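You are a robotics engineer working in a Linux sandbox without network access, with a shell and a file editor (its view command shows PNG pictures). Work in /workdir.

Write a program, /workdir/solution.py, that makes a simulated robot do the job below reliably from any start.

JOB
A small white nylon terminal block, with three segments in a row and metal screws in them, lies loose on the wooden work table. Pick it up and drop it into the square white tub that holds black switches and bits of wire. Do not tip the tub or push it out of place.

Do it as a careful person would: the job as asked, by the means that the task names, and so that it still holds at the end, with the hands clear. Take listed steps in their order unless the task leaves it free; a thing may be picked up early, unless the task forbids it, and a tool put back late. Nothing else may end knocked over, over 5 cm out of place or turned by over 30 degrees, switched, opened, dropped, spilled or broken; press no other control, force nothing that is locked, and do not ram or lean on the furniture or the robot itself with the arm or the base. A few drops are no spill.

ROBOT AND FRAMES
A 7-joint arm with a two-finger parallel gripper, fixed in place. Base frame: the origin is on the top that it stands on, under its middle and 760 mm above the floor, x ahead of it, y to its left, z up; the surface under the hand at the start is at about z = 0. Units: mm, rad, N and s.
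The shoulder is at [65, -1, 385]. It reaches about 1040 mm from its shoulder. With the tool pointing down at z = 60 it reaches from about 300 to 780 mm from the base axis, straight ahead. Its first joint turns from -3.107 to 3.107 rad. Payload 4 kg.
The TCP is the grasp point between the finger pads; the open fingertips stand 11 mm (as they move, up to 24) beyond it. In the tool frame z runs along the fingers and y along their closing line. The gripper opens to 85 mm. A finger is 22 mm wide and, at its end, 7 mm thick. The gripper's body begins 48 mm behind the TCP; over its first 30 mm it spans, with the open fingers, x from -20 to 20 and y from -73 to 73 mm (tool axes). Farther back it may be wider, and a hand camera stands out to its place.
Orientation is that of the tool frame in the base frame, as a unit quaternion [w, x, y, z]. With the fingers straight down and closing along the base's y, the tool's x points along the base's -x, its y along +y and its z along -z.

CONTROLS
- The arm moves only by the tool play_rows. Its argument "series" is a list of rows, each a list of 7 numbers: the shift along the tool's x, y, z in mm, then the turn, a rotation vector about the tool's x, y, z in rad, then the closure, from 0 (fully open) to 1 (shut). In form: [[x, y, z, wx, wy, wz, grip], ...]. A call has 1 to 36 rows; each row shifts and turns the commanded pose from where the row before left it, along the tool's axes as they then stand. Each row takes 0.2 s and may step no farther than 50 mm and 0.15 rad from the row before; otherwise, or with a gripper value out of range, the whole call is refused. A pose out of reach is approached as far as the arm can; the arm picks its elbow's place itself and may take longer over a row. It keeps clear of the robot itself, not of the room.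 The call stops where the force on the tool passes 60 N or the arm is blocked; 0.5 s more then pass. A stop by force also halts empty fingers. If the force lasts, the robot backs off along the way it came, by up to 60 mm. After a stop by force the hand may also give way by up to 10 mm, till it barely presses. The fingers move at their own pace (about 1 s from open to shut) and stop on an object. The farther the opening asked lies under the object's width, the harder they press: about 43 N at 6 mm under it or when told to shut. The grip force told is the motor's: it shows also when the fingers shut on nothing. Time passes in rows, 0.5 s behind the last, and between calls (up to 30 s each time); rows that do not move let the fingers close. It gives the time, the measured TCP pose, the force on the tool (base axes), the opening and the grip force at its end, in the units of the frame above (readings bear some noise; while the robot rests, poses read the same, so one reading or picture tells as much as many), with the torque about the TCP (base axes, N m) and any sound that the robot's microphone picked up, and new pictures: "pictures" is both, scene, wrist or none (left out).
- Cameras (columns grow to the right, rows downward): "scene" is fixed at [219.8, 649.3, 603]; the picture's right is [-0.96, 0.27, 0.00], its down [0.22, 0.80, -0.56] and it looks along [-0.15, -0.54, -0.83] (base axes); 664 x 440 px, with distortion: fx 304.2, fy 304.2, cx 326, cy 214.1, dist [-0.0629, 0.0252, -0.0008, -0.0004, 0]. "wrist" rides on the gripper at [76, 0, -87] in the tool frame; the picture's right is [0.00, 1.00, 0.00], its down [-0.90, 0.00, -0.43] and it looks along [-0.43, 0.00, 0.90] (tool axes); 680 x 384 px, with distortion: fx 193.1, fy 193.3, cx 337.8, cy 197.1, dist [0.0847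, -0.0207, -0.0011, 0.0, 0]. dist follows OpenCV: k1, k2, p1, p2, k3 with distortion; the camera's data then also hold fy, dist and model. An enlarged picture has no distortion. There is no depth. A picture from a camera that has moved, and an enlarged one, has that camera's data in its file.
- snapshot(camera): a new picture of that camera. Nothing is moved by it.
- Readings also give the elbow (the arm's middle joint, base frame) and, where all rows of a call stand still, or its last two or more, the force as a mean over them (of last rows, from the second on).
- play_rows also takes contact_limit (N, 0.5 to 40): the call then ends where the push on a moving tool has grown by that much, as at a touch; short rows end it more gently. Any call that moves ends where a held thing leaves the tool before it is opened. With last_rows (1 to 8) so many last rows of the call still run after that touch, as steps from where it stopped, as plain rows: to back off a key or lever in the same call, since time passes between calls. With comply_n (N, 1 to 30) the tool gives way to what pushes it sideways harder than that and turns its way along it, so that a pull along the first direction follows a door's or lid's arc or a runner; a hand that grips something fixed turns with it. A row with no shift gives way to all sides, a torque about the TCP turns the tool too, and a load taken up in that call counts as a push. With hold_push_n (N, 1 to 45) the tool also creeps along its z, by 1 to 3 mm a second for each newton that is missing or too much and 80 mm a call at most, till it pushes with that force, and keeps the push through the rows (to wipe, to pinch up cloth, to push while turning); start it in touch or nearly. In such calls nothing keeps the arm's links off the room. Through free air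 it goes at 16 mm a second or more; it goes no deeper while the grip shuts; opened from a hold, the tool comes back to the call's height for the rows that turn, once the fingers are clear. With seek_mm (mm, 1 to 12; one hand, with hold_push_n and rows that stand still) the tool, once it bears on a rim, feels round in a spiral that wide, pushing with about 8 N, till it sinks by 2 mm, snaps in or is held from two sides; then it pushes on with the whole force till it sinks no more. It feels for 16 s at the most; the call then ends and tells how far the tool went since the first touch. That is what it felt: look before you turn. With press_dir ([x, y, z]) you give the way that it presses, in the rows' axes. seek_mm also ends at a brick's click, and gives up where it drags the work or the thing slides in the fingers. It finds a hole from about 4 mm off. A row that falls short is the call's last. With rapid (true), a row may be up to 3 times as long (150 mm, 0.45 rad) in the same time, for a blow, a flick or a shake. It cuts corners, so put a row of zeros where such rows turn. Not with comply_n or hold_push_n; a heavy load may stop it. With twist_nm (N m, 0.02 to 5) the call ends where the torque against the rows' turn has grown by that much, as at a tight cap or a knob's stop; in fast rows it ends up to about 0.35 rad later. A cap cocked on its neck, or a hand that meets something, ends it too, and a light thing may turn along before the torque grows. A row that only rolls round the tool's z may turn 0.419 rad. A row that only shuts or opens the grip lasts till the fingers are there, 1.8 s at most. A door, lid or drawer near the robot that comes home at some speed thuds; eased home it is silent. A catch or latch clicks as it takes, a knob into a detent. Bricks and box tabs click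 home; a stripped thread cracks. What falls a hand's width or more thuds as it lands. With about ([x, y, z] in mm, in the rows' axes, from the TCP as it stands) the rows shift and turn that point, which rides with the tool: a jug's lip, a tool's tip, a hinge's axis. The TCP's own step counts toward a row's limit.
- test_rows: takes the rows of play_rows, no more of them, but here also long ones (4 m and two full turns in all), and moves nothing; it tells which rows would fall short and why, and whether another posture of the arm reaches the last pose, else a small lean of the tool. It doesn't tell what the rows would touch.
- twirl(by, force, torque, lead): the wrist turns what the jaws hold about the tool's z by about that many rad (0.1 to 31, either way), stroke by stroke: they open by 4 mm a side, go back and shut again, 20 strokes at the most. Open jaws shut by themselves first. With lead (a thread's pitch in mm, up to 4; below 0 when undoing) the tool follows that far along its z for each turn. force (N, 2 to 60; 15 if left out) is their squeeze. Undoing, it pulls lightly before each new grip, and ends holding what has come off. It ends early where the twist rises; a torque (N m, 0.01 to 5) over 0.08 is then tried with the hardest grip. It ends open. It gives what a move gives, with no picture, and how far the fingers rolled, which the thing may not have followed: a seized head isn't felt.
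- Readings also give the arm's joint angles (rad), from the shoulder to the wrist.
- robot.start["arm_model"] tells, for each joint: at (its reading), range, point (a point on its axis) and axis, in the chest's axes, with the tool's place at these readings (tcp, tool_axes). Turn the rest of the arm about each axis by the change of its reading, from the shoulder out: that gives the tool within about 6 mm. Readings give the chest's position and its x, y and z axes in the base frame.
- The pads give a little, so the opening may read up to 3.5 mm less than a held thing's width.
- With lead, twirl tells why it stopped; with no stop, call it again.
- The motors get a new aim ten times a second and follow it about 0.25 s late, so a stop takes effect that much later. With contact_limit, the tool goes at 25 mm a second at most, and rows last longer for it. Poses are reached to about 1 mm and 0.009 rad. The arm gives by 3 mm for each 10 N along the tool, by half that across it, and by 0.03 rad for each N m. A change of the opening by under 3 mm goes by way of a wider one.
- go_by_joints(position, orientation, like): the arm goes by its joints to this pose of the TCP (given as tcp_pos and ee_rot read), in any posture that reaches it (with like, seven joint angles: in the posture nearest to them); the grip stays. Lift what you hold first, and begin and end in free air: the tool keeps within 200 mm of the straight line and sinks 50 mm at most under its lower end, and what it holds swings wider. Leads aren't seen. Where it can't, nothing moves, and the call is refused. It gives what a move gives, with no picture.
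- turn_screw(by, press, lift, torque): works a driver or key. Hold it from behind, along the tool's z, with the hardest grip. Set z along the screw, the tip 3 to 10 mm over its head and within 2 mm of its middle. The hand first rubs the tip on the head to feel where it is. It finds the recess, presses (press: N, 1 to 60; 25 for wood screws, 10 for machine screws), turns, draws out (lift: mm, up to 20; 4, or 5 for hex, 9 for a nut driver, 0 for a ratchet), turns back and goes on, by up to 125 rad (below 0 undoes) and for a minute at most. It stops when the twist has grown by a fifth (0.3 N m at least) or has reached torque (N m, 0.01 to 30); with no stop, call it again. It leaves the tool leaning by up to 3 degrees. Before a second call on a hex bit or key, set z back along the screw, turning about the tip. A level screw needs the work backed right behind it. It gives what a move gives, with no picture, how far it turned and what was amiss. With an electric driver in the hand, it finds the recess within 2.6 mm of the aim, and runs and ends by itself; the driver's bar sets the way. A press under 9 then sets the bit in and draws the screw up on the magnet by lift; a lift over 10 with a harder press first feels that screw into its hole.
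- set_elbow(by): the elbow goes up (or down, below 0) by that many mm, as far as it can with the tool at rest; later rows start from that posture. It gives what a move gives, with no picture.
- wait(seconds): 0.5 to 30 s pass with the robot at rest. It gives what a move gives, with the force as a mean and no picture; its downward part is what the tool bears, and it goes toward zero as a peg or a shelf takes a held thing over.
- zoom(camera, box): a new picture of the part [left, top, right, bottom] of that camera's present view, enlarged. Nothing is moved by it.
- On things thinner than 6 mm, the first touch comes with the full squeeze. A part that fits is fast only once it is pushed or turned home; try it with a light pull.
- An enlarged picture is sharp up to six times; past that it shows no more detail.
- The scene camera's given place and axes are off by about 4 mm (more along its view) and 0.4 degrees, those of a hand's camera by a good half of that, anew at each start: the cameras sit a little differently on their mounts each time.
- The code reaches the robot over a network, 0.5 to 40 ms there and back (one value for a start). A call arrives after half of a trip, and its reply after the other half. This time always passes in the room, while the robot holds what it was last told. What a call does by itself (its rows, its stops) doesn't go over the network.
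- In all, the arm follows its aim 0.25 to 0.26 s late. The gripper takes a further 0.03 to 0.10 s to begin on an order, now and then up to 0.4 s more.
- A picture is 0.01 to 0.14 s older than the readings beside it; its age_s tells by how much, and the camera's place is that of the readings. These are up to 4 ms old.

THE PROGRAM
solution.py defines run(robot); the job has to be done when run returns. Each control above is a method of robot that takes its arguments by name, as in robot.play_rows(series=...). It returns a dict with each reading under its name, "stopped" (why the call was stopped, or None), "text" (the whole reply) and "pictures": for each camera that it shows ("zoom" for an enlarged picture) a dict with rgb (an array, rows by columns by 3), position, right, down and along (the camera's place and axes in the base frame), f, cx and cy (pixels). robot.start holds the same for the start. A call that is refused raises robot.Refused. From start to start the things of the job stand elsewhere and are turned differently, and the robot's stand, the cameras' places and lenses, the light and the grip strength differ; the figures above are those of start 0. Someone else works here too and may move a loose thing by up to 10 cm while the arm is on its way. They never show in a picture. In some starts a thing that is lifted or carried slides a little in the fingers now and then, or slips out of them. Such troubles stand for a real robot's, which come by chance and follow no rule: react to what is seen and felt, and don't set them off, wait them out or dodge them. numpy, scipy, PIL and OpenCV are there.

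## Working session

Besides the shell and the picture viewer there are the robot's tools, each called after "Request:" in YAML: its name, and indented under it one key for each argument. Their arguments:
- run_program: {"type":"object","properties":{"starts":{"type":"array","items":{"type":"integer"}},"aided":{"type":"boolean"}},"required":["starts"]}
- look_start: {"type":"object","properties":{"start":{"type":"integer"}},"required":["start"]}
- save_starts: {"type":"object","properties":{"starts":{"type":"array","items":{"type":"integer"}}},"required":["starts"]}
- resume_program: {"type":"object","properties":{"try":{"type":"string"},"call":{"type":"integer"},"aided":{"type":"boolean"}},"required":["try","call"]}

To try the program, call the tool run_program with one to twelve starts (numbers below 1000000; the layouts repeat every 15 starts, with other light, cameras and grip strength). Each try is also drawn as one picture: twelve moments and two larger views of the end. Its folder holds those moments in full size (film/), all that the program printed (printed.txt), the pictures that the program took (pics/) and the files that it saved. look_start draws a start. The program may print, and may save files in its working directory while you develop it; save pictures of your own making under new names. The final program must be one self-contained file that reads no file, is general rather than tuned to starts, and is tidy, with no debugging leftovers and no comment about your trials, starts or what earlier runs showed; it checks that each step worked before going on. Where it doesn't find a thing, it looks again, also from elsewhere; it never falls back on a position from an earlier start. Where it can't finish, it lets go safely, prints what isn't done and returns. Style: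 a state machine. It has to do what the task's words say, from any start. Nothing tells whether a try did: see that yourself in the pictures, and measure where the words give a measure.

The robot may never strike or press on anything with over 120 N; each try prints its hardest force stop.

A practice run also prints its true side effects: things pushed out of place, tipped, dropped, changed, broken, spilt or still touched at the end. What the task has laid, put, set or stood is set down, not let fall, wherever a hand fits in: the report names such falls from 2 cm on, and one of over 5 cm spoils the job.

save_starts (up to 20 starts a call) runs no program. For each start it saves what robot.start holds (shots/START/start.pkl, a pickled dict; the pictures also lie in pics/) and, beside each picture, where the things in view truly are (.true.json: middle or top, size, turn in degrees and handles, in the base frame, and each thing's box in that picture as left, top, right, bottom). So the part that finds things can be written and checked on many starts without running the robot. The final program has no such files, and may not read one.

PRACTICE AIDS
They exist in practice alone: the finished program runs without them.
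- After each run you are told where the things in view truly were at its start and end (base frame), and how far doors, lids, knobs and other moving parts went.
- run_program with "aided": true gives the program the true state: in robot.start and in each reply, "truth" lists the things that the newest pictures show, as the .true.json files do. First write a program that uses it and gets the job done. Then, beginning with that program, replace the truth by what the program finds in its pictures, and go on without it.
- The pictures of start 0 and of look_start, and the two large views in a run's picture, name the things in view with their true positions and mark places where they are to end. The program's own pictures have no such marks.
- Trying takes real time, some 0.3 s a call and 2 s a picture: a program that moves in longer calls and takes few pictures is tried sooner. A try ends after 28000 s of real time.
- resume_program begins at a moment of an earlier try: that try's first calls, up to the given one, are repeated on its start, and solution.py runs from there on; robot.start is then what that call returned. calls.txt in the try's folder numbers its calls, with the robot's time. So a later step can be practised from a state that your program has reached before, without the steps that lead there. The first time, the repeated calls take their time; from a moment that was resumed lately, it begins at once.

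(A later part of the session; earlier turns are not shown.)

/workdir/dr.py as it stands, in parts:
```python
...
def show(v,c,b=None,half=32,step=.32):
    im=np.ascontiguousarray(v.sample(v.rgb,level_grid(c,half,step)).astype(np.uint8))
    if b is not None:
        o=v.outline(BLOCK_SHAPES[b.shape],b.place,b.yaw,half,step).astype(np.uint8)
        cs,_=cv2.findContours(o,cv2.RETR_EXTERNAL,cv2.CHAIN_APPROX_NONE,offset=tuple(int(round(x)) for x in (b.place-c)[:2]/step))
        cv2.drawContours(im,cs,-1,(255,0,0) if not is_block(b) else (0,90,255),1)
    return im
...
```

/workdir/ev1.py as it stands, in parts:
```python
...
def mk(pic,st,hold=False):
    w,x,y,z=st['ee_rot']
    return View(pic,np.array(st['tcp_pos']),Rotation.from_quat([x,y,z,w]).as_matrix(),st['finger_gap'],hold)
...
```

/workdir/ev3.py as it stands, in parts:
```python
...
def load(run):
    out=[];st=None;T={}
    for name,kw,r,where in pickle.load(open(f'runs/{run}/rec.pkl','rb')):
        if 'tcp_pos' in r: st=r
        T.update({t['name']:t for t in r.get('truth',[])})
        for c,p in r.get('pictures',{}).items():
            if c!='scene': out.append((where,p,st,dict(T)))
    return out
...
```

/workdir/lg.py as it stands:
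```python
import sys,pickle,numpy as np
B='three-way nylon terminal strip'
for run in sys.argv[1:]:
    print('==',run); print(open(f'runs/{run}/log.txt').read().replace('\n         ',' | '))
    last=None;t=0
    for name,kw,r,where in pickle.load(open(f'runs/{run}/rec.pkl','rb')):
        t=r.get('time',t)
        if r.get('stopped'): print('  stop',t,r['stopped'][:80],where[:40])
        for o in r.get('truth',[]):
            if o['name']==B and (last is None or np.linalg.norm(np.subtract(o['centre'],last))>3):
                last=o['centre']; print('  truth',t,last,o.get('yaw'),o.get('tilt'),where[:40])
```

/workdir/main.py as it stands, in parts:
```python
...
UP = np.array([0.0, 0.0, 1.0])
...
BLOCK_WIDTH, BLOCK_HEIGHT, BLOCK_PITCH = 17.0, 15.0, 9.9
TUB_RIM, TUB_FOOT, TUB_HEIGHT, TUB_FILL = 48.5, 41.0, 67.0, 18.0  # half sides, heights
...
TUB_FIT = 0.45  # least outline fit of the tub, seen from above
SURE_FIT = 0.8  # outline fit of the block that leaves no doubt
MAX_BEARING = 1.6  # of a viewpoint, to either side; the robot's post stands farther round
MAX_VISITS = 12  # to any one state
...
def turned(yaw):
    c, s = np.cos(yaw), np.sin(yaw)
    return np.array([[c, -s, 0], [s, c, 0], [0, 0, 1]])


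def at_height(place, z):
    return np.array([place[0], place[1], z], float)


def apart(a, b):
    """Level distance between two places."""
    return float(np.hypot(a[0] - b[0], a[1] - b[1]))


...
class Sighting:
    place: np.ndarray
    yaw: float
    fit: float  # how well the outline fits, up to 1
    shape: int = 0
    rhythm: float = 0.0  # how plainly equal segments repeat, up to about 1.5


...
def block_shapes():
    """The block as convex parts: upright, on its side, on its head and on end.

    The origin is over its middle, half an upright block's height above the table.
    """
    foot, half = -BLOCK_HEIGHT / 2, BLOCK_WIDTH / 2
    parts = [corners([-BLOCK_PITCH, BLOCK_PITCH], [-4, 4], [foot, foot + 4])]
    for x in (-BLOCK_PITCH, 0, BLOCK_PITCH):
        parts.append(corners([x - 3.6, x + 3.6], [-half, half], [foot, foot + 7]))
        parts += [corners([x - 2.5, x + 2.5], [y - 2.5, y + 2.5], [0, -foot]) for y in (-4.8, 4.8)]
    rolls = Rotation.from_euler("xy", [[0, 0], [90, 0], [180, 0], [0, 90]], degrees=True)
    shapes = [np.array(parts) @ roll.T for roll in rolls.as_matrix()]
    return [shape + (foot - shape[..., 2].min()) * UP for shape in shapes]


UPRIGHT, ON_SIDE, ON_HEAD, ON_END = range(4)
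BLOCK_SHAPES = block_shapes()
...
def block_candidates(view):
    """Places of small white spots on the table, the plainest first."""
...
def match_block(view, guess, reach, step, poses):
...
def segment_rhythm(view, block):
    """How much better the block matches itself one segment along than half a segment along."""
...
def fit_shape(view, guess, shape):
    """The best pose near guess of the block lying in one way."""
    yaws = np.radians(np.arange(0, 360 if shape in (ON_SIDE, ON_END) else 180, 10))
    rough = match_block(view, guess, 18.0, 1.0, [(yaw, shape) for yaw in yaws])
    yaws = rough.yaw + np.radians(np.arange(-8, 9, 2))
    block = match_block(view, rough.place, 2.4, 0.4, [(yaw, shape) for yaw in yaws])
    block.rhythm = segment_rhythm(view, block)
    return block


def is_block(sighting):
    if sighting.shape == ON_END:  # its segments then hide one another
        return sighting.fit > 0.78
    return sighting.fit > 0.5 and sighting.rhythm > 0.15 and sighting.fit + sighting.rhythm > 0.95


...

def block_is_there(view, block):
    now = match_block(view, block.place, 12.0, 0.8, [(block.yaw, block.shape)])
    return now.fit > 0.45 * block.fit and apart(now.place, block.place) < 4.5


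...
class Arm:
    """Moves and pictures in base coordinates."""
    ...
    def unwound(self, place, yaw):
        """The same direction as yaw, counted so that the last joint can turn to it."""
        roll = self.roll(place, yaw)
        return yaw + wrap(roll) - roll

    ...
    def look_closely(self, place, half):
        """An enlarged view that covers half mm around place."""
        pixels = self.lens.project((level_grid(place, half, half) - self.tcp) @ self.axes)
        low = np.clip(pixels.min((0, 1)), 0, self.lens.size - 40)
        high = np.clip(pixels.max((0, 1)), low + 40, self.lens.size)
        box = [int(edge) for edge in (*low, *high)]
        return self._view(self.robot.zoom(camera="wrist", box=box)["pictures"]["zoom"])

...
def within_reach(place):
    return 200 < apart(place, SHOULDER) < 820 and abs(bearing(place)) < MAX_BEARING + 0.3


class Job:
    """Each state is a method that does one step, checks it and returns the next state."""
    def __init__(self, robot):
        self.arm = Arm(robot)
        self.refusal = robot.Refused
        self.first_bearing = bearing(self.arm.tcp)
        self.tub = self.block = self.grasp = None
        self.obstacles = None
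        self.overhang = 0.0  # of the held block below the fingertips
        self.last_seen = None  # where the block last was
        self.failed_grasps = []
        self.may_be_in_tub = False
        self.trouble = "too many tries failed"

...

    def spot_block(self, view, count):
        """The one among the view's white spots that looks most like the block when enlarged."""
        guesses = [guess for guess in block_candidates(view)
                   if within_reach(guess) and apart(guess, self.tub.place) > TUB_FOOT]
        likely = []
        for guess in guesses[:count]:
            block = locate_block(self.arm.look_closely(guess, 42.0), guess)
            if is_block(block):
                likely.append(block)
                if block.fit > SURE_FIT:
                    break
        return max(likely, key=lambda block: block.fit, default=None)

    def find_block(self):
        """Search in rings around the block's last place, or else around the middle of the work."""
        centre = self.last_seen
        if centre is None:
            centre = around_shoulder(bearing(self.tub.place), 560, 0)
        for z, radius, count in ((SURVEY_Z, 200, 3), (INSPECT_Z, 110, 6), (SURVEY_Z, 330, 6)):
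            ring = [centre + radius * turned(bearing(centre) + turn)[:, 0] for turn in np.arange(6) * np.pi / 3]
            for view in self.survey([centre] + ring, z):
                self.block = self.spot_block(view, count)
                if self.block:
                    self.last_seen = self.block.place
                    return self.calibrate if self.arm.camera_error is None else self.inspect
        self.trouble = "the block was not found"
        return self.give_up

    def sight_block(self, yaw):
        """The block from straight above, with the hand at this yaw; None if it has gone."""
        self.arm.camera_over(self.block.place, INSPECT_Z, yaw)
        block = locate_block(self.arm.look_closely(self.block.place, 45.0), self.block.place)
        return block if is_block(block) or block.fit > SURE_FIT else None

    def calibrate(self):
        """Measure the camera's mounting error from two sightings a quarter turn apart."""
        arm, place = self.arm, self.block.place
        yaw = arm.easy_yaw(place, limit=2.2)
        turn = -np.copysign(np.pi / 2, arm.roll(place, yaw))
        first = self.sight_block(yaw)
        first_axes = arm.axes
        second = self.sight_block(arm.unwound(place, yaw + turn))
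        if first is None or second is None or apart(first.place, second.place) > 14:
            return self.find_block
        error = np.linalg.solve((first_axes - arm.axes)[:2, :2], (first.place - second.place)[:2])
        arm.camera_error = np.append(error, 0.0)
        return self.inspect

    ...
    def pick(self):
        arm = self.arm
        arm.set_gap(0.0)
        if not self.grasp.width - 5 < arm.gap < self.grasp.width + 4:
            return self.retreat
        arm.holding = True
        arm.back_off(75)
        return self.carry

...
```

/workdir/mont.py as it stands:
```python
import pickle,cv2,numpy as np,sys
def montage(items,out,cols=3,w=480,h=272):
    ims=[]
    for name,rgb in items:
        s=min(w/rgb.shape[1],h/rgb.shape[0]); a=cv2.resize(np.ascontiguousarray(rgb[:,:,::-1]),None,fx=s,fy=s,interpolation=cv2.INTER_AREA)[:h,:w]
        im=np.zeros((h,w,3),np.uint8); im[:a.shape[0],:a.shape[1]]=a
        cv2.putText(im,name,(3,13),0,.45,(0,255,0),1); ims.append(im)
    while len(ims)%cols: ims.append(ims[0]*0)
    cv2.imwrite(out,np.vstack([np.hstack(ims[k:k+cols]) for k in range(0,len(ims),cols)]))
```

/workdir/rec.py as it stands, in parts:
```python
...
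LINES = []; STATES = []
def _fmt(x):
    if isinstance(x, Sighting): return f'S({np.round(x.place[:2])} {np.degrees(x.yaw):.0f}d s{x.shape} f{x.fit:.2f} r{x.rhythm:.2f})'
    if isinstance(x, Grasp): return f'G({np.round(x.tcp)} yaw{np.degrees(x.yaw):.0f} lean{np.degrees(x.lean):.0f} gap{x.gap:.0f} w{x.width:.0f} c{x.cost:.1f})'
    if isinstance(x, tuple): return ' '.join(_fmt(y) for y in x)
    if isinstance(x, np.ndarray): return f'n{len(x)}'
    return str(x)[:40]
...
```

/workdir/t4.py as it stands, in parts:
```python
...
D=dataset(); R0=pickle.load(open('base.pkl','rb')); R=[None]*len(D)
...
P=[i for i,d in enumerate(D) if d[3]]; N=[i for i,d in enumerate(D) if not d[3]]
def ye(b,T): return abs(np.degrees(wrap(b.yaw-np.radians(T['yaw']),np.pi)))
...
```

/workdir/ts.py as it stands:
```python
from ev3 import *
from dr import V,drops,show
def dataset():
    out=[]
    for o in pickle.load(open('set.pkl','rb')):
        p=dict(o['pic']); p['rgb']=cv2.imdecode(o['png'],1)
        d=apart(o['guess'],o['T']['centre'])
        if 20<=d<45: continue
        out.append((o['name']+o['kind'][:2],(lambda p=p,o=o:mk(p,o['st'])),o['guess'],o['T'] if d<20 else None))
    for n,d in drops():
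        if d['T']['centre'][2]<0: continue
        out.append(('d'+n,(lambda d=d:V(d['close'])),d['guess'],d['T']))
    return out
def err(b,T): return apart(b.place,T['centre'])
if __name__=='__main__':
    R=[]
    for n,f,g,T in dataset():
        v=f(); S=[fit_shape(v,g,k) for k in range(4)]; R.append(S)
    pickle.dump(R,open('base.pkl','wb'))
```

View /workdir/pics/a.png

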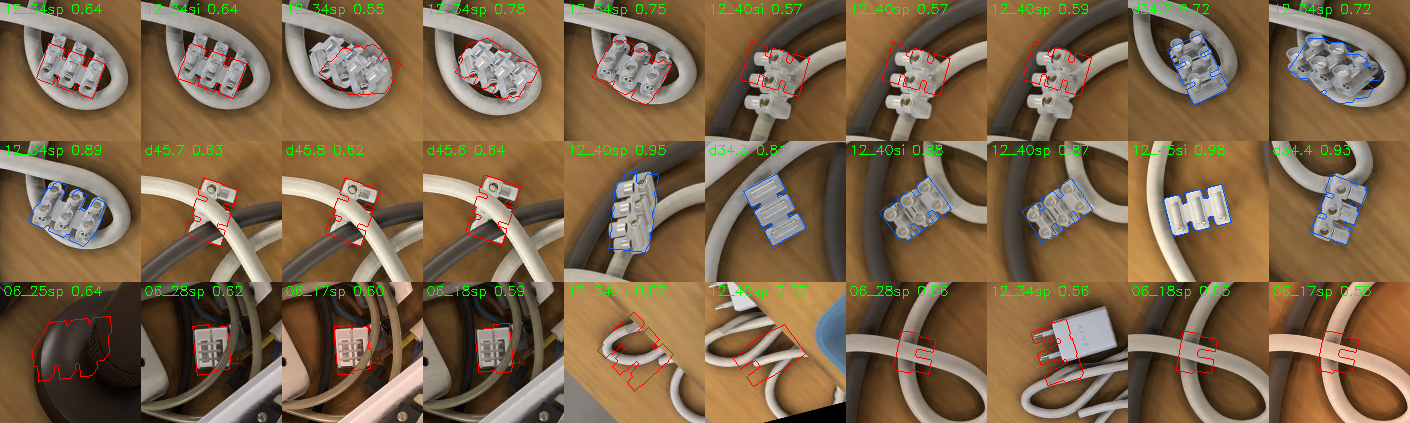

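```bash
cd /workdir; cat > t6.py <<'E'
from t4 import *
import main
up=main.BLOCK_SHAPES[0]
for a in (45,135):
    sh=up@Rotation.from_euler('x',a,degrees=True).as_matrix().T; sh=sh+(-7.5-sh[...,2].min())*UP; main.BLOCK_SHAPES.append(sh); print(np.ptp(sh,axis=(0,1)))
def fs(view,guess,shape):
    yaws=np.radians(np.arange(0,360,10))
    rough=match_block(view,guess,18.,1.,[(y,shape) for y in yaws])
    b=match_block(view,rough.place,2.4,.4,[(y,shape) for y in rough.yaw+np.radians(np.arange(-8,9,2))]); b.rhythm=segment_rhythm(view,b); return b
sc=lambda s: s.fit+(0.1 if s.shape==3 else 0.3*s.rhythm)
best=[max(S,key=sc) for S in R]
ims=[]
for i in sorted(P,key=lambda i:best[i].fit)[:20]+P[5::25]+sorted(N,key=lambda i:-sc(best[i]))[:11]:
    v=D[i][1](); S=[fs(v,D[i][2],k) for k in(4,5)]; b=max(S+R[i],key=sc)
    print(D[i][0],f'{sc(best[i]):.2f} f{best[i].fit:.2f}',[(round(s.fit,2),round(s.rhythm,2)) for s in S],(round(err(b,D[i][3])),round(ye(b,D[i][3])),D[i][3]['tilt']) if D[i][3] else '')
    ims.append((f'{D[i][0]} {sc(b):.2f} s{b.shape}',show(v,b.place,b,step=.46)))
montage(ims,'pics/a.png',10,141,141)
E
python3 t6.py
```

```text
[27.         21.77888886 21.77888886]
[27.         21.77888886 21.77888886]
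12_34sp 0.64 f0.38 [(0.48, 1.06), (0.47, 1.05)] (2, 1, 46)
12_34si 0.64 f0.38 [(0.48, 1.09), (0.46, 1.07)] (2, 1, 46)
12_34sp 0.55 f0.45 [(0.51, 0.88), (0.5, 0.99)] (4, 3, 46)
12_34sp 0.78 f0.47 [(0.51, 1.16), (0.5, 1.06)] (2, 3, 46)
12_34sp 0.75 f0.48 [(0.51, 1.19), (0.51, 1.12)] (4, 1, 46)
12_40si 0.57 f0.49 [(0.58, 1.31), (0.59, 1.36)] (3, 1, 119)
12_40sp 0.57 f0.50 [(0.58, 1.36), (0.59, 1.38)] (3, 1, 119)
12_40sp 0.59 f0.50 [(0.59, 1.36), (0.6, 1.35)] (3, 3, 119)
d34.7 0.72 f0.51 [(0.53, 0.61), (0.53, 0.68)] (1, 1, 26)
12_34sp 0.72 f0.51 [(0.5, 1.12), (0.49, 0.65)] (5, 3, 46)
12_34sp 0.89 f0.55 [(0.55, 1.23), (0.55, 1.17)] (5, 3, 46)
d45.7 0.63 f0.56 [(0.56, 0.08), (0.55, 0.1)] (1, 2, 98)
d45.8 0.62 f0.56 [(0.56, 0.03), (0.56, 0.04)] (1, 4, 98)
d45.6 0.64 f0.56 [(0.56, 0.07), (0.55, 0.08)] (1, 2, 98)
12_40sp 0.95 f0.58 [(0.59, 1.05), (0.61, 1.09)] (9, 5, 119)
d34.3 0.81 f0.59 [(0.6, 0.71), (0.61, 0.68)] (1, 3, 161)
12_40si 0.88 f0.67 [(0.68, 0.55), (0.69, 0.56)] (2, 0, 18)
12_40sp 0.87 f0.67 [(0.67, 0.5), (0.68, 0.62)] (3, 2, 18)
12_45si 0.98 f0.68 [(0.67, 1.01), (0.67, 1.1)] (1, 0, 180)
d34.4 0.93 f0.69 [(0.68, 0.7), (0.68, 0.87)] (1, 8, 102)
06_18sp 1.22 f0.92 [(0.8, 0.44), (0.8, 0.71)] (1, 1, 0)
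07_25si 1.06 f0.93 [(0.85, 0.57), (0.85, 0.53)] (3, 0, 0)
09_37si 1.31 f0.92 [(0.8, 1.32), (0.81, 1.35)] (2, 0, 90)
11_29si 1.11 f0.94 [(0.84, 0.69), (0.85, 0.69)] (1, 1, 0)
12_32sp 1.24 f0.93 [(0.77, 1.03), (0.77, 1.05)] (1, 1, 90)
12_40sp 1.07 f0.93 [(0.82, 0.54), (0.82, 0.49)] (5, 0, 0)
12_45si 0.98 f0.68 [(0.67, 1.01), (0.67, 1.1)] (1, 0, 180)
d37.6 1.06 f0.89 [(0.81, 0.58), (0.81, 0.62)] (1, 1, 0)
d45.4 1.22 f0.91 [(0.8, 1.04), (0.79, 1.06)] (1, 1, 98)
06_25sp 0.64 f0.31 [(0.32, 1.07), (0.32, 1.06)] 
06_28sp 0.62 f0.52 [(0.41, -0.03), (0.41, -0.05)] 
06_17sp 0.60 f0.50 [(0.36, -0.02), (0.36, -0.1)] 
06_18sp 0.59 f0.49 [(0.39, -0.0), (0.39, -0.02)] 
12_34sp 0.57 f0.43 [(0.44, 0.33), (0.47, 0.29)] 
12_40sp 0.57 f0.47 [(0.46, 0.21), (0.44, 0.25)] 
06_28sp 0.56 f0.46 [(0.4, -0.07), (0.4, -0.18)] 
12_34sp 0.56 f0.47 [(0.41, 0.28), (0.4, 0.31)] 
06_18sp 0.55 f0.45 [(0.4, -0.08), (0.4, -0.1)] 
06_17sp 0.55 f0.45 [(0.42, -0.08), (0.42, -0.11)] 
06_26sp 0.55 f0.45 [(0.36, 0.01), (0.36, -0.04)] 
```

View /workdir/pics/a.png

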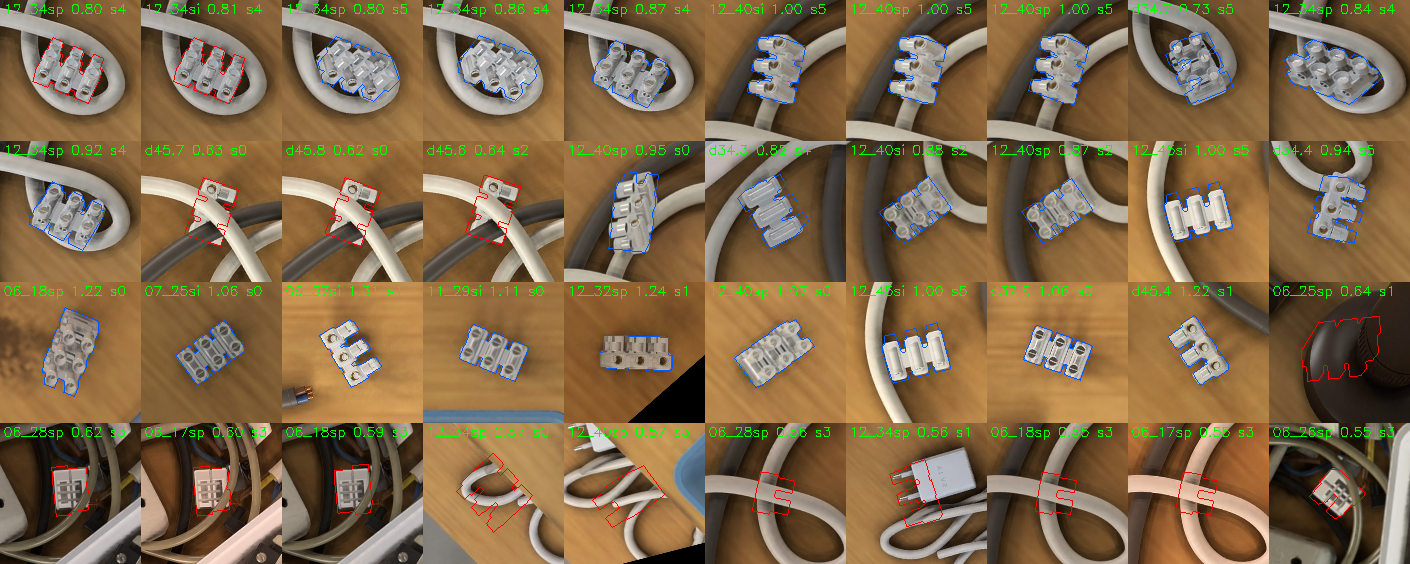

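```bash
cd /workdir; python3 - <<'E'
s=open('/workdir/main.py').read()
def rep(a,b):
    global s
    assert s.count(a)==1,(a,s.count(a)); s=s.replace(a,b)
rep('"""The block as convex parts: upright, on its side, on its head and on end.','"""The block as convex parts: upright, on its head, on its side, tilted and on end.')
rep('[[0, 0], [90, 0], [180, 0], [0, 90]]','[[0, 0], [180, 0], [90, 0], [45, 0], [0, 90]]')
rep('UPRIGHT, ON_SIDE, ON_HEAD, ON_END = range(4)','UPRIGHT, ON_HEAD, ON_SIDE, TILTED, ON_END = range(5)')
rep('np.arange(0, 360 if shape in (ON_SIDE, ON_END) else 180, 10)','np.arange(0, 180 if shape in (UPRIGHT, ON_HEAD) else 360, 10)')
rep('''    rhythm: float = 0.0  # how plainly equal segments repeat, up to about 1.5
''','''    score: float = 0.0  # for the block: the fit, with credit for its repeating segments
''')
a=s.index('    block.rhythm = segment_rhythm'); b=s.index('def block_is_there')
s=s[:a]+'''    block.score = block.fit + (0.1 if shape == ON_END else 0.3 * segment_rhythm(view, block))
    return block


def locate_block(view, guess):
    """The block's likeliest pose near guess; it is tilted only where something props it up."""
    sightings = [fit_shape(view, guess, shape) for shape in range(len(BLOCK_SHAPES))]
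    return max(sightings, key=lambda block: block.score - 0.05 * (block.shape == TILTED))


'''+s[b:]
rep('SURE_FIT = 0.8  # outline fit of the block that leaves no doubt\n','LIKELY, SURE = 0.69, 0.85  # scores of a sighting of the block\n')
a=s.index('    def spot_block'); b=s.index('    def find_block')
s=s[:a]+'''    def spot_block(self, view, count):
        """The one among the view's white spots that looks most like the block when enlarged."""
        guesses = [guess for guess in block_candidates(view)
                   if within_reach(guess) and apart(guess, self.tub.place) > TUB_FOOT]
        likely = []
        for guess in guesses[:count]:
            block = locate_block(self.arm.look_closely(guess, 45.0), guess)
            if block.score > SURE:
                return block
            if block.score > LIKELY and all(apart(block.place, place) > 15 for place in self.mistaken):
                likely.append(block)
        return max(likely, key=lambda block: block.score, default=None)

'''+s[b:]
rep('''                    self.last_seen = self.block.place
                    return self.calibrate''','''                    return self.calibrate''')
rep('''        return block if is_block(block) or block.fit > SURE_FIT else None
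''','''        if block.score < LIKELY:
            self.mistaken.append(self.block.place)
            return None
        self.last_seen = block.place
        return block
''')
rep('''        self.failed_grasps = []
''','''        self.mistaken = []  # places where a closer look showed no block
        self.failed_grasps = []
''')
rep('''        second = self.sight_block(arm.unwound(place, yaw + turn))
        if first is None or second is None or apart''','''        second = first and self.sight_block(arm.unwound(place, yaw + turn))
        if second is None or apart''')
rep('if not self.grasp.width - 5 < arm.gap <','if not BLOCK_HEIGHT - 3 < arm.gap <')
open('/workdir/main.py','w').write(s)
r=open('rec.py').read().replace("r{x.rhythm:.2f}","S{x.score:.2f}"); open('rec.py','w').write(r)
E
cat > t7.py <<'E'
from ev3 import *
for f in sorted(glob.glob('runs/0*/rec.pkl')):
    run=f.split('/')[1]
    if run[:3] not in('007','011','012') or run in('012_start34',): continue
    last=None; o=[]
    for w,p,st,T in load(run):
        if 'sight_block' in w: last=(p,st,T)
        if w.startswith('look_closely<approach'):
            v0=mk(*last[:2]); c0=np.array(last[2][B]['centre']); b=locate_block(v0,at_height(c0,7.5))
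            v=mk(p,st); b.place=at_height(c0,c0[2] if b.shape!=ON_END else 7.5)
            now=match_block(v,b.place,12.,.8,[(b.yaw,b.shape)])
            o.append(f"{'MOVED%.0f '%apart(c0,T[B]['centre']) if apart(c0,T[B]['centre'])>2 else ''}{now.fit/b.fit:.2f}/{apart(now.place,b.place):.1f}")
    print(run,' '.join(o),flush=True)
E
time python3 t7.py
```

```text
007_start16 0.98/4.0 1.00/4.7 0.97/3.6
007_start18 0.97/1.6 MOVED48 0.01/12.1 0.93/1.8 0.86/2.5
007_start25 0.98/2.9 0.92/2.9
007_start26 1.02/1.1 1.01/1.1
007_start29 0.93/1.1 MOVED81 0.03/17.0 0.97/0.8 0.88/0.0
007_start6 0.99/4.0 0.95/4.5
011_start1 0.96/2.4 0.92/2.4
011_start14 0.96/1.8 0.88/1.8
011_start16 0.98/5.1 0.98/4.3 0.85/4.3
011_start29 0.95/1.1 MOVED63 0.02/14.9 0.97/0.8 0.88/0.0 0.99/1.8 0.92/1.6
011_start3 0.93/1.8 0.81/2.5
011_start7 0.99/2.4 MOVED66 0.00/12.2 0.98/0.8 0.87/1.1 0.99/3.2 0.95/2.4 1.00/3.3 0.96/2.5
012_start32 0.97/1.8 0.87/2.5 0.99/3.6 0.79/2.3 0.96/1.6 0.82/1.6 0.97/0.8 0.59/2.4
012_start37 0.99/1.6 0.88/2.5 1.06/1.8 1.02/1.8 0.90/3.6 0.84/4.7 0.99/1.8 0.90/2.5
012_start40 0.96/3.3 0.90/2.4 1.00/4.3 0.98/2.5
012_start41 1.00/1.8 0.89/1.1 0.98/1.8 0.91/2.3 0.95/2.5 0.86/2.3 1.02/2.9 0.89/3.6
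012_start45 0.95/2.9 0.90/2.9 1.00/2.3 0.95/2.9 1.01/1.6 0.84/2.5 1.05/1.1 0.72/5.1
real	1m36.816s
user	3m1.261s
sys	0m2.767s
```

```bash
cd /workdir; (cat main.py rec.py; cat <<'E'

_init = Arm.__init__
def _shim(self, robot):
    if 'wrist' not in robot.start.get('pictures', {}):
        robot.start = dict(robot.start, pictures=robot.snapshot(camera='wrist')['pictures'])
    _init(self, robot)
Arm.__init__ = _shim
E
) > solution.py; python3 -c "import solution"; cut -c1-110 runs/012_start34/calls.txt | sed -n 36,48p;  cut -c1-110 runs/012_start40/calls.txt | awk '/ 18[0-9]\.[0-9]/' | head
```

```text
36 108.5 s play_rows
37 110.2 s play_rows
38 111.7 s play_rows
39 113.6 s play_rows
40 116.6 s play_rows
41 116.6 s zoom
42 123.0 s play_rows
43 123.0 s snapshot
44 123.6 s zoom
45 128.1 s zoom
46 132.6 s zoom
47 140.0 s play_rows
48 140.0 s snapshot
69 180.4 s play_rows
70 181.9 s play_rows
71 183.6 s play_rows
72 185.0 s play_rows
73 186.9 s play_rows
74 189.3 s play_rows
75 189.3 s zoom
```

Request:
resume_program:
  try: "012_start34"
  call: 40
  aided: true

```text
start 34: the program ran to its end; ended at 433 s after 202 calls; force stops 0; side effects: stripway on the floor; stripway was dropped, not set down; picture: runs/013_start34/film.png
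truly, at the start (base frame, mm): three-way nylon terminal strip middle [361.0, 516.0, 8.0], turned -171.0 degrees; white parts tub middle [174.0, 392.0, 34.0], turned -128.0 degrees; blackened bulb middle [508.0, 221.0, 88.0], turned -135.0 degrees; thick grey cable middle [310.0, 409.0, 7.0]; thick white cable middle [277.0, 426.0, 5.0]; frosted box lid middle [373.0, 274.0, 6.0], turned -140.0 degrees; stripped grey cable end middle [295.0, 518.0, 4.0], turned 119.0 degrees; thin black wire middle [185.0, 396.0, 17.0]; brown batten lamp holder middle [508.0, 221.0, 33.0], turned -135.0 degrees; grey spade connector middle [200.0, 389.0, 4.0], turned -115.0 degrees; plug contact middle [195.0, 408.0, 4.0], turned -39.0 degrees; grey spade connector middle [191.0, 379.0, 4.0], turned 168.0 degrees; thin red-brown wire middle [181.0, 361.0, 12.0]; neon indicator lamp middle [185.0, 360.0, 6.0], turned 92.0 degrees; plug contact middle [178.0, 392.0, 4.0], turned -165.0 degrees; lever switch middle [168.0, 417.0, 9.0], turned 65.0 degrees
truly, at the end (base frame, mm): white parts tub middle [174.0, 392.0, 34.0], turned -128.0 degrees; blackened bulb middle [508.0, 221.0, 88.0], turned -135.0 degrees; knobs drawer middle [799.0, 621.0, 248.0], slid to 0.0 (shut 0.0, open 125.0); bolts drawer middle [730.0, 690.0, 248.0], slid to 0.0 (shut 0.0, open 125.0); ferrules drawer middle [799.0, 621.0, 175.0], slid to 0.0 (shut 0.0, open 125.0); brown batten lamp holder middle [508.0, 221.0, 33.0], turned -135.0 degrees; glands drawer middle [730.0, 690.0, 175.0], slid to 0.0 (shut 0.0, open 125.0); nuts drawer middle [799.0, 621.0, 102.0], slid to 0.0 (shut 0.0, open 125.0); wire nuts drawer middle [661.0, 758.0, 248.0], slid to 0.0 (shut 0.0, open 125.0); washers drawer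 middle [730.0, 690.0, 102.0], slid to 0.0 (shut 0.0, open 125.0); frosted box lid middle [373.0, 274.0, 6.0], turned -140.0 degrees; contacts drawer middle [661.0, 758.0, 175.0], slid to 0.0 (shut 0.0, open 125.0); black charger middle [450.0, 178.0, 8.0], turned 40.0 degrees; thick grey cable middle [310.0, 409.0, 7.0]; grommets drawer middle [799.0, 621.0, 29.0], slid to 0.0 (shut 0.0, open 125.0); wood screws drawer middle [661.0, 758.0, 102.0], slid to 0.0 (shut 0.0, open 125.0)
truly, parts that move: fuses drawer slides from 0 (shut) to 125 (open) mm: -0 at the start, -0 to -0 on the way, -0 at the end; wire nuts drawer slides from 0 (shut) to 125 (open) mm: 0 at the start, 0 to 0 on the way, 0 at the end; terminals drawer slides from 0 (shut) to 125 (open) mm: 0 at the start, 0 to 0 on the way, 0 at the end; contacts drawer slides from 0 (shut) to 125 (open) mm: 0 at the start, 0 to 0 on the way, 0 at the end; tape drawer slides from 0 (shut) to 125 (open) mm: 0 at the start, 0 to 0 on the way, 0 at the end; bolts drawer slides from 0 (shut) to 125 (open) mm: 0 at the start, 0 to 0 on the way, 0 at the end; knobs drawer slides from 0 (shut) to 125 (open) mm: 0 at the start, 0 to 0 on the way, 0 at the end; glands drawer slides from 0 (shut) to 125 (open) mm: 0 at the start, 0 to 0 on the way, 0 at the end
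Not done: the block is not known to be in the tub, because the block was not found. 9 states 1 retreats 0 recovers 0 get_clear
```

Request:
resume_program:
  try: "012_start40"
  call: 74
  aided: true

```text
start 40: the program ran to its end; ended at 286 s after 56 calls; force stops 0; side effects: none; picture: runs/014_start40/film.png
truly, at the start (base frame, mm): three-way nylon terminal strip middle [387.0, 508.0, 8.0], turned -36.0 degrees; white parts tub middle [174.0, 392.0, 34.0], turned -128.0 degrees; thick grey cable middle [310.0, 409.0, 7.0]; thick white cable middle [277.0, 426.0, 5.0]; blackened bulb middle [508.0, 221.0, 88.0], turned -135.0 degrees; stripped grey cable end middle [294.0, 518.0, 4.0], turned 119.0 degrees; frosted box lid middle [373.0, 275.0, 6.0], turned -140.0 degrees; thin black wire middle [185.0, 396.0, 17.0]; grey spade connector middle [200.0, 389.0, 4.0], turned -115.0 degrees; screw connector middle [205.0, 373.0, 5.0], turned -124.0 degrees; plug contact middle [200.0, 419.0, 4.0], turned -35.0 degrees; plug contact middle [195.0, 408.0, 4.0], turned -39.0 degrees; grey spade connector middle [191.0, 379.0, 4.0], turned 168.0 degrees; thin red-brown wire middle [181.0, 361.0, 12.0]; lever switch middle [168.0, 417.0, 9.0], turned 65.0 degrees; neon indicator lamp middle [184.0, 360.0, 6.0], turned 92.0 degrees
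truly, at the end (base frame, mm): three-way nylon terminal strip middle [176.0, 393.0, 28.0], turned -70.0 degrees; white parts tub middle [174.0, 392.0, 34.0], turned -128.0 degrees; thin black wire middle [185.0, 396.0, 17.0]; thin tan wire middle [146.0, 415.0, 15.0]; insulating disc middle [157.0, 419.0, 13.0], turned -129.0 degrees; ochre wire middle [152.0, 395.0, 11.0]; lever switch middle [168.0, 417.0, 9.0], turned 65.0 degrees; grey spade connector middle [174.0, 434.0, 7.0], turned 59.0 degrees; push switch middle [145.0, 382.0, 10.0], turned -103.0 degrees; grey spade connector middle [138.0, 398.0, 9.0], turned 147.0 degrees; yellow wire middle [147.0, 419.0, 5.0]; yellow wire middle [149.0, 394.0, 7.0]; thin red-brown wire middle [181.0, 361.0, 12.0]; grey spade connector middle [164.0, 440.0, 4.0], turned -129.0 degrees; plug contact middle [182.0, 435.0, 4.0], turned -38.0 degrees; plug contact middle [159.0, 395.0, 4.0], turned -75.0 degrees
Done: the block lies in the tub. 9 states 0 retreats 0 recovers 0 get_clear
```

```bash
cd /workdir; python3 lg.py 013_start34 014_start40| cut -c1-260; python3 - <<'E'
from ev3 import *
L=load('013_start34'); it=[]
i0=[i for i,e in enumerate(L) if 'approach' in e[0]][0]
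for w,p,st,T in L[i0-6:i0-4]+L[i0:i0+4]: it.append((f"t{st['time']:.0f} {w[:30]}",p['rgb']))
montage(it,'pics/a.png',3,460,260)
for name,kw,r,where in pickle.load(open('runs/013_start34/rec.pkl','rb')):
    if any(k in where for k in('approach','pick','retreat')) and 'tcp_pos' in r: print(name,where[:28],r['time'],r['tcp_pos'],r['force'],r['finger_gap'],[ (t['centre'],t.get('tilt')) for t in r.get('truth',[]) if t['name']==B])
E
```

```text
== 013_start34
 116.6 find_tub gap 43.4 | locate_tub S([175. 394.] 52d s0 f0.72 S0.00)
 121.0 find_block gap 43.4 | locate_block S([547. 152.] 222d s2 f0.35 S0.41) | locate_block S([160. 653.] 252d s2 f0.44 S0.53) | locate_block S([212. 532.] 136d s4 f0.34 S0.44) | locate_block S([176. 705.] 252d s2 f0.43 S0.50) | locate_block S([214. 530.] 340d
 156.2 calibrate gap 43.4 | locate_block S([295. 434.] 22d s3 f0.48 S0.80) | locate_block S([296. 436.] 24d s3 f0.50 S0.80)
 168.1 inspect gap 43.4 | locate_block S([297. 435.] 22d s3 f0.50 S0.82) | surroundings 0.0 n651
 180.9 approach gap 43.4 | choose_grasp G([289. 432.  36.] yaw202 lean20 gap38 w22 c4.3) | block_is_there True | feel 1.2260888275811703 | block_is_there True
 198.6 pick gap 37.9
 204.5 retreat gap 11.7
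 210.3 find_block gap 38.0 | locate_block S([533. 171.] 258d s4 f0.34 S0.44) | locate_block S([199. 624.] 28d s2 f0.40 S0.49) | locate_block S([248. 570.] 132d s4 f0.27 S0.37) | locate_block S([244. 676.] 42d s2 f0.45 S0.53) | locate_block S([206. 493.] 212d s
 425.5 give_up gap 38.0
Not done: the block is not known to be in the tub, because the block was not found.

  truth 116.6 [296.0, 434.0, 13.0] -157.0 46 
  truth 204.5 [302.0, 439.0, 13.0] -166.0 65 _play<set_gap<pick<g<run
  truth 207.2 [297.0, 454.0, 16.0] -162.0 71 _play<set_gap<retreat<g<run
  truth 210.3 [256.0, 445.0, 122.0] -161.0 77 _play<move<retreat<g<run
  truth 212.5 [248.0, 441.0, 143.0] -160.0 79 _play<move<rise<camera_over<survey
  truth 214.8 [265.0, 440.0, 251.0] -136.0 90 _play<move<camera_over<survey<find_block
  truth 222.3 [354.0, 606.0, 252.0] -134.0 97 _play<move<camera_over<survey<find_block
  truth 230.2 [161.0, 603.0, 252.0] -118.0 99 _play<move<camera_over<survey<find_block
  truth 238.2 [18.0, 779.0, -752.0] 116.0 180 _play<move<camera_over<survey<find_block
== 014_start40
 189.2 find_tub gap 30.7 | locate_tub S([172. 396.] 52d s0 f0.66 S0.00)
 194.3 find_block gap 30.7 | locate_block S([146. 658.] 252d s2 f0.46 S0.54) | locate_block S([372. 424.] 316d s4 f0.24 S0.34) | locate_block S([215. 534.] 358d s4 f0.34 S0.44) | locate_block S([163. 706.] 162d s4 f0.41 S0.51) | locate_block S([214. 531.] 346d
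 221.0 calibrate gap 30.7 | locate_block S([319. 403.] 110d s1 f0.93 S1.11) | locate_block S([320. 397.] 110d s1 f0.93 S1.10)
 232.2 inspect gap 30.7 | locate_block S([316. 400.] 110d s1 f0.93 S1.09) | surroundings 0.0 n822
 245.1 approach gap 30.7 | choose_grasp G([313. 410.  29.] yaw-250 lean20 gap26 w17 c5.3) | block_is_there True | feel 0.5171198447953377 | block_is_there True
 263.7 pick gap 25.9
 267.9 carry gap 16.7 | locate_tub S([173. 393.] 52d s0 f0.72 S0.00)
 272.8 release gap 16.7 | feel 0.5709160631543648
 280.8 verify gap 28.3 | locate_tub S([174. 393.] 52d s0 f0.66 S0.00) | block_in_tub True
Done: the block lies in the tub.

  truth 189.2 [317.0, 400.0, 8.0] -71.0 0 
  truth 267.9 [308.0, 423.0, 78.0] -71.0 1 _play<move<back_off<pick<g
  truth 270.1 [305.0, 431.0, 92.0] -71.0 20 _play<move<rise<carry<g
  truth 272.8 [173.0, 393.0, 92.0] -71.0 20 _play<move<carry<g<run
  truth 277.2 [173.0, 392.0, 30.0] -70.0 20 _play<feel<g<release<g
  truth 278.5 [176.0, 393.0, 28.0] -70.0 31 _play<set_gap<release<g<run
play_rows _play<set_gap<approach<g<run 189.2 [234.0, 477.6, 199.2] [0.1, 0.4, -0.8] 38.0 [([296.0, 434.0, 13.0], 46)]
play_rows _play<move<approach<g<run 191.7 [244.0, 413.2, 167.7] [-0.4, -0.3, 0.2] 38.5 [([296.0, 434.0, 13.0], 46)]
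play_rows _play<move<approach<g<run 193.6 [264.8, 422.3, 111.5] [0.2, 0.3, 0.0] 38.5 [([296.0, 434.0, 13.0], 46)]
play_rows _play<feel<g<approach<g 198.6 [288.5, 430.9, 35.3] [0.4, 0.2, -0.3] 37.9 [([296.0, 434.0, 13.0], 46)]
play_rows _play<set_gap<pick<g<run 204.5 [290.6, 427.6, 37.3] [2.3, -4.8, 5.4] 11.7 [([302.0, 439.0, 13.0], 65)]
play_rows _play<set_gap<retreat<g<run 207.2 [290.6, 429.1, 39.4] [0.6, -0.7, 2.2] 38.0 [([297.0, 454.0, 16.0], 71)]
play_rows _play<move<retreat<g<run 210.3 [250.7, 417.9, 145.3] [-0.3, -0.4, -1.0] 38.0 [([256.0, 445.0, 122.0], 77)]
```

View /workdir/pics/a.png

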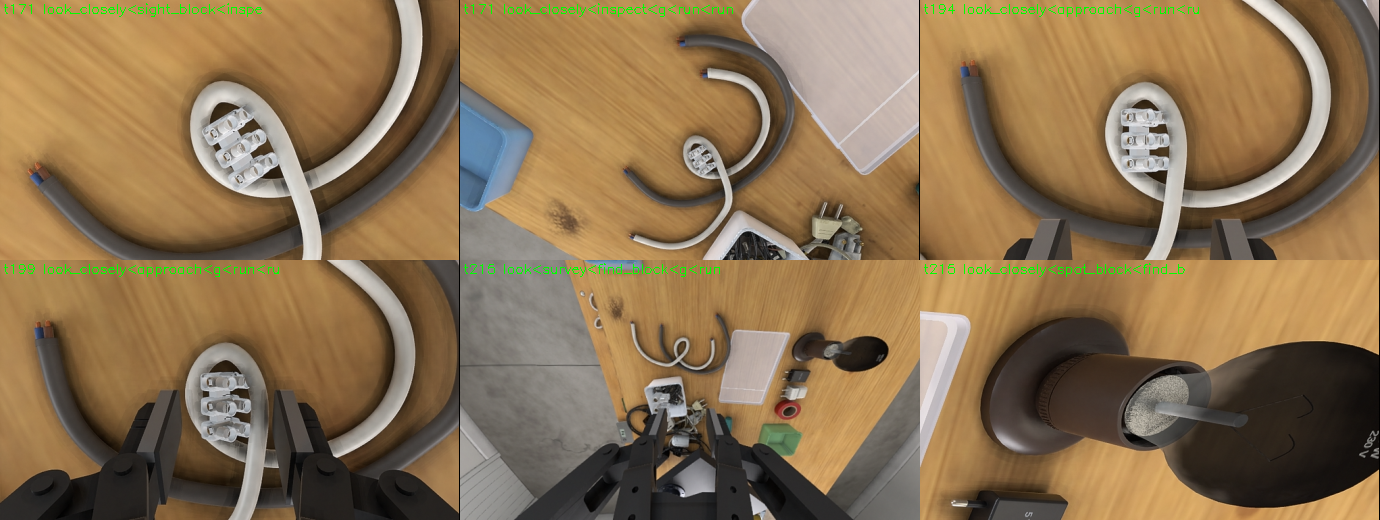

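```bash
cd /workdir; sed -i 's/if not BLOCK_HEIGHT - 3 < arm.gap </if not CABLE_HEIGHT + 1 < arm.gap </' main.py; (cat main.py rec.py; cat <<'E'

_carry = Job.carry; _n = []
def _moved_carry(self):
    if not _n:
        _n.append(1)
        rng = np.random.default_rng(int(abs(self.arm.robot.start['tcp_pos'][0]) * 10) + int(self.block.place[0]))
        d = turned(rng.uniform(0, 6.28))[:, 0] * rng.choice([20, 45, 70, 100])
        LINES.append(f'dev tub offset {np.round(d)}')
        self.tub.place = self.tub.place + d
    return _carry(self)
Job.carry = _moved_carry
E
) > solution.py; python3 -c "import solution"
```

```text
(no output)
```

Request:
run_program:
  starts: [2,5,8,11]
  aided: true

```text
start 2: the program ran to its end; ended at 93 s after 49 calls; force stops 0; side effects: none; picture: runs/015_start2/film.png
truly, at the start (base frame, mm): three-way nylon terminal strip middle [373.0, 526.0, 8.0], turned 151.0 degrees; white parts tub middle [174.0, 392.0, 34.0], turned -128.0 degrees; blackened bulb middle [508.0, 221.0, 88.0], turned -135.0 degrees; frosted box lid middle [373.0, 274.0, 6.0], turned -140.0 degrees; thick grey cable middle [310.0, 409.0, 7.0]; thick white cable middle [277.0, 426.0, 5.0]; cream plug middle [194.0, 300.0, 7.0], turned -106.0 degrees; thin black wire middle [185.0, 396.0, 17.0]; thin red-brown wire middle [181.0, 361.0, 12.0]; grey spade connector middle [200.0, 389.0, 4.0], turned -115.0 degrees; grey spade connector middle [191.0, 379.0, 4.0], turned 168.0 degrees; neon indicator lamp middle [185.0, 360.0, 6.0], turned 92.0 degrees; cream plug cover middle [197.0, 267.0, 9.0], turned -133.0 degrees; plug contact middle [195.0, 408.0, 4.0], turned -39.0 degrees; brown batten lamp holder middle [508.0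, 221.0, 33.0], turned -135.0 degrees; rocker switch middle [170.0, 356.0, 9.0], turned -149.0 degrees
truly, at the end (base frame, mm): three-way nylon terminal strip middle [179.0, 393.0, 27.0], turned 151.0 degrees; white parts tub middle [174.0, 392.0, 34.0], turned -128.0 degrees; thin tan wire middle [146.0, 415.0, 15.0]; thin black wire middle [185.0, 396.0, 17.0]; insulating disc middle [157.0, 419.0, 13.0], turned -130.0 degrees; ochre wire middle [152.0, 395.0, 11.0]; push switch middle [145.0, 382.0, 10.0], turned -103.0 degrees; grey spade connector middle [138.0, 398.0, 9.0], turned 110.0 degrees; lever switch middle [168.0, 417.0, 9.0], turned 65.0 degrees; yellow wire middle [149.0, 394.0, 7.0]; thin red-brown wire middle [181.0, 361.0, 12.0]; yellow wire middle [147.0, 419.0, 5.0]; white three-way adapter middle [88.0, 333.0, 17.0], turned -117.0 degrees; black three-way adapter middle [62.0, 363.0, 18.0], turned -123.0 degrees; grey spade connector middle [174.0, 434.0, 7.0], turned 59.0 degrees; plug contact middle [159.0, 395.0, 4.0], turned -75.0 degrees
Done: the block lies in the tub. 11 states 0 retreats 0 recovers 0 get_clear

start 5: the program ran to its end; ended at 92 s after 49 calls; force stops 0; side effects: none; picture: runs/015_start5/film.png
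truly, at the start (base frame, mm): three-way nylon terminal strip middle [257.0, 562.0, 8.0], turned -27.0 degrees; white parts tub middle [174.0, 392.0, 34.0], turned -128.0 degrees; thin black wire middle [185.0, 396.0, 17.0]; thick white cable middle [277.0, 426.0, 5.0]; grey spade connector middle [174.0, 434.0, 7.0], turned 59.0 degrees; insulating disc middle [157.0, 419.0, 13.0], turned -129.0 degrees; plug contact middle [182.0, 435.0, 4.0], turned -38.0 degrees; plug contact middle [200.0, 419.0, 4.0], turned -35.0 degrees; lever switch middle [168.0, 417.0, 9.0], turned 65.0 degrees; thin tan wire middle [146.0, 415.0, 15.0]; plug contact middle [195.0, 408.0, 4.0], turned -39.0 degrees; thick grey cable middle [310.0, 409.0, 7.0]; grey spade connector middle [200.0, 389.0, 4.0], turned -115.0 degrees; ochre wire middle [152.0, 395.0, 11.0]; yellow wire middle [147.0, 419.0, 5.0]; yellow wire middle [149.0, 394.0, 7.0]
truly, at the end (base frame, mm): three-way nylon terminal strip middle [183.0, 390.0, 25.0], turned 13.0 degrees; white parts tub middle [174.0, 392.0, 34.0], turned -128.0 degrees; thin black wire middle [185.0, 396.0, 17.0]; white three-way adapter middle [88.0, 333.0, 17.0], turned -117.0 degrees; thin red-brown wire middle [181.0, 361.0, 12.0]; thin tan wire middle [146.0, 415.0, 15.0]; ochre wire middle [152.0, 395.0, 11.0]; push switch middle [145.0, 382.0, 10.0], turned -103.0 degrees; insulating disc middle [157.0, 419.0, 13.0], turned -129.0 degrees; rocker switch middle [170.0, 356.0, 9.0], turned -149.0 degrees; clear lamp flex middle [122.0, 311.0, 15.0]; grey spade connector middle [138.0, 398.0, 9.0], turned 148.0 degrees; black three-way adapter middle [62.0, 363.0, 18.0], turned -123.0 degrees; yellow wire middle [149.0, 394.0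, 7.0]; lever switch middle [168.0, 417.0, 9.0], turned 65.0 degrees; neon indicator lamp middle [184.0, 360.0, 6.0], turned 92.0 degrees
Done: the block lies in the tub. 11 states 0 retreats 0 recovers 0 get_clear

start 8: the program ran to its end; ended at 143 s after 77 calls; force stops 0; side effects: none; picture: runs/015_start8/film.png
truly, at the start (base frame, mm): three-way nylon terminal strip middle [180.0, 479.0, 8.0], turned 50.0 degrees; white parts tub middle [209.0, 357.0, 34.0], turned -128.0 degrees; blackened bulb middle [543.0, 185.0, 88.0], turned -135.0 degrees; frosted box lid middle [409.0, 239.0, 6.0], turned -140.0 degrees; brown batten lamp holder middle [543.0, 185.0, 33.0], turned -135.0 degrees; thick grey cable middle [345.0, 374.0, 7.0]; black charger middle [486.0, 143.0, 8.0], turned 40.0 degrees; plug-in night light middle [456.0, 103.0, 12.0], turned 48.0 degrees; thick white cable middle [312.0, 390.0, 5.0]; red insulating tape middle [417.0, 57.0, 10.0], turned -135.0 degrees; cream plug middle [229.0, 265.0, 7.0], turned -106.0 degrees; screw connector middle [241.0, 338.0, 5.0], turned -124.0 degrees; cream plug cover middle [233.0, 231.0, 9.0], turned -133.0 degrees; thin black wire middle [220.0, 361.0, 17.0]; grey spade connector middle [235.0, 354.0, 4.0], turned -115.0 degrees; stripped grey cable end middle [330.0, 482.0, 4.0], turned 119.0 degrees
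truly, at the end (base frame, mm): three-way nylon terminal strip middle [217.0, 357.0, 25.0], turned 48.0 degrees; white parts tub middle [209.0, 357.0, 34.0], turned -128.0 degrees; thin black wire middle [218.0, 361.0, 17.0]; white three-way adapter middle [123.0, 298.0, 17.0], turned -117.0 degrees; thin red-brown wire middle [216.0, 326.0, 12.0]; thin tan wire middle [181.0, 380.0, 15.0]; push switch middle [180.0, 347.0, 10.0], turned -103.0 degrees; ochre wire middle [186.0, 359.0, 10.0]; rocker switch middle [205.0, 321.0, 9.0], turned -149.0 degrees; clear lamp flex middle [158.0, 276.0, 15.0]; insulating disc middle [191.0, 384.0, 13.0], turned -127.0 degrees; grey spade connector middle [174.0, 363.0, 9.0], turned -157.0 degrees; black three-way adapter middle [97.0, 328.0, 18.0], turned -123.0 degrees; yellow wire middle [184.0, 359.0, 6.0]; lever switch middle [202.0, 383.0, 9.0], turned 64.0 degrees; neon indicator lamp middle [220.0, 325.0, 6.0], turned 92.0 degrees
Done: the block lies in the tub. 16 states 1 retreats 0 recovers 0 get_clear

start 11: the program ran to its end; ended at 95 s after 49 calls; force stops 0; side effects: none; picture: runs/015_start11/film.png
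truly, at the start (base frame, mm): three-way nylon terminal strip middle [599.0, 268.0, 8.0], turned 137.0 degrees; white parts tub middle [400.0, 154.0, 34.0], turned -173.0 degrees; blackened bulb middle [515.0, -203.0, 88.0], turned 180.0 degrees; frosted box lid middle [458.0, -70.0, 6.0], turned 175.0 degrees; brown batten lamp holder middle [515.0, -203.0, 33.0], turned 180.0 degrees; thick grey cable middle [509.0, 70.0, 7.0]; thick white cable middle [497.0, 105.0, 5.0]; black charger middle [444.0, -193.0, 8.0], turned -5.0 degrees; plug-in night light middle [396.0, -200.0, 12.0], turned 3.0 degrees; thin black wire middle [411.0, 149.0, 17.0]; cream plug middle [349.0, 75.0, 7.0], turned -151.0 degrees; cream plug cover middle [328.0, 49.0, 9.0], turned -178.0 degrees; plug contact middle [403.0, 151.0, 4.0], turned 150.0 degrees; rocker switch middle [372.0, 131.0, 9.0], turned 166.0 degrees; lever switch middle [414.0, 176.0, 9.0], turned 20.0 degrees; black cord grip middle [333.0, 85.0, 4.0], turned -152.0 degrees
truly, at the end (base frame, mm): three-way nylon terminal strip middle [402.0, 148.0, 26.0], turned -175.0 degrees; white parts tub middle [400.0, 154.0, 34.0], turned -173.0 degrees; thin black wire middle [411.0, 149.0, 17.0]; white three-way adapter middle [298.0, 173.0, 17.0], turned -162.0 degrees; thin red-brown wire middle [383.0, 127.0, 12.0]; thin tan wire middle [397.0, 190.0, 15.0]; ochre wire middle [387.0, 171.0, 11.0]; push switch middle [373.0, 168.0, 10.0], turned -148.0 degrees; clear lamp flex middle [306.0, 133.0, 15.0]; rocker switch middle [372.0, 131.0, 9.0], turned 166.0 degrees; insulating disc middle [407.0, 185.0, 13.0], turned -174.0 degrees; grey spade connector middle [379.0, 183.0, 9.0], turned 103.0 degrees; black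 three-way adapter middle [301.0, 213.0, 18.0], turned -168.0 degrees; yellow wire middle [384.0, 173.0, 7.0]; lever switch middle [414.0, 176.0, 9.0], turned 20.0 degrees; neon indicator lamp middle [385.0, 124.0, 6.0], turned 47.0 degrees
Done: the block lies in the tub. 11 states 0 retreats 0 recovers 0 get_clear
```

```bash
cd /workdir; (cat main.py rec.py; cat <<'E'

_carry = Job.carry
def _blind_carry(self):
    global TUB_FIT
    TUB_FIT = 2.0
    return _carry(self)
Job.carry = _blind_carry
E
) > solution.py; python3 -c "import solution"
```

```text
(no output)
```

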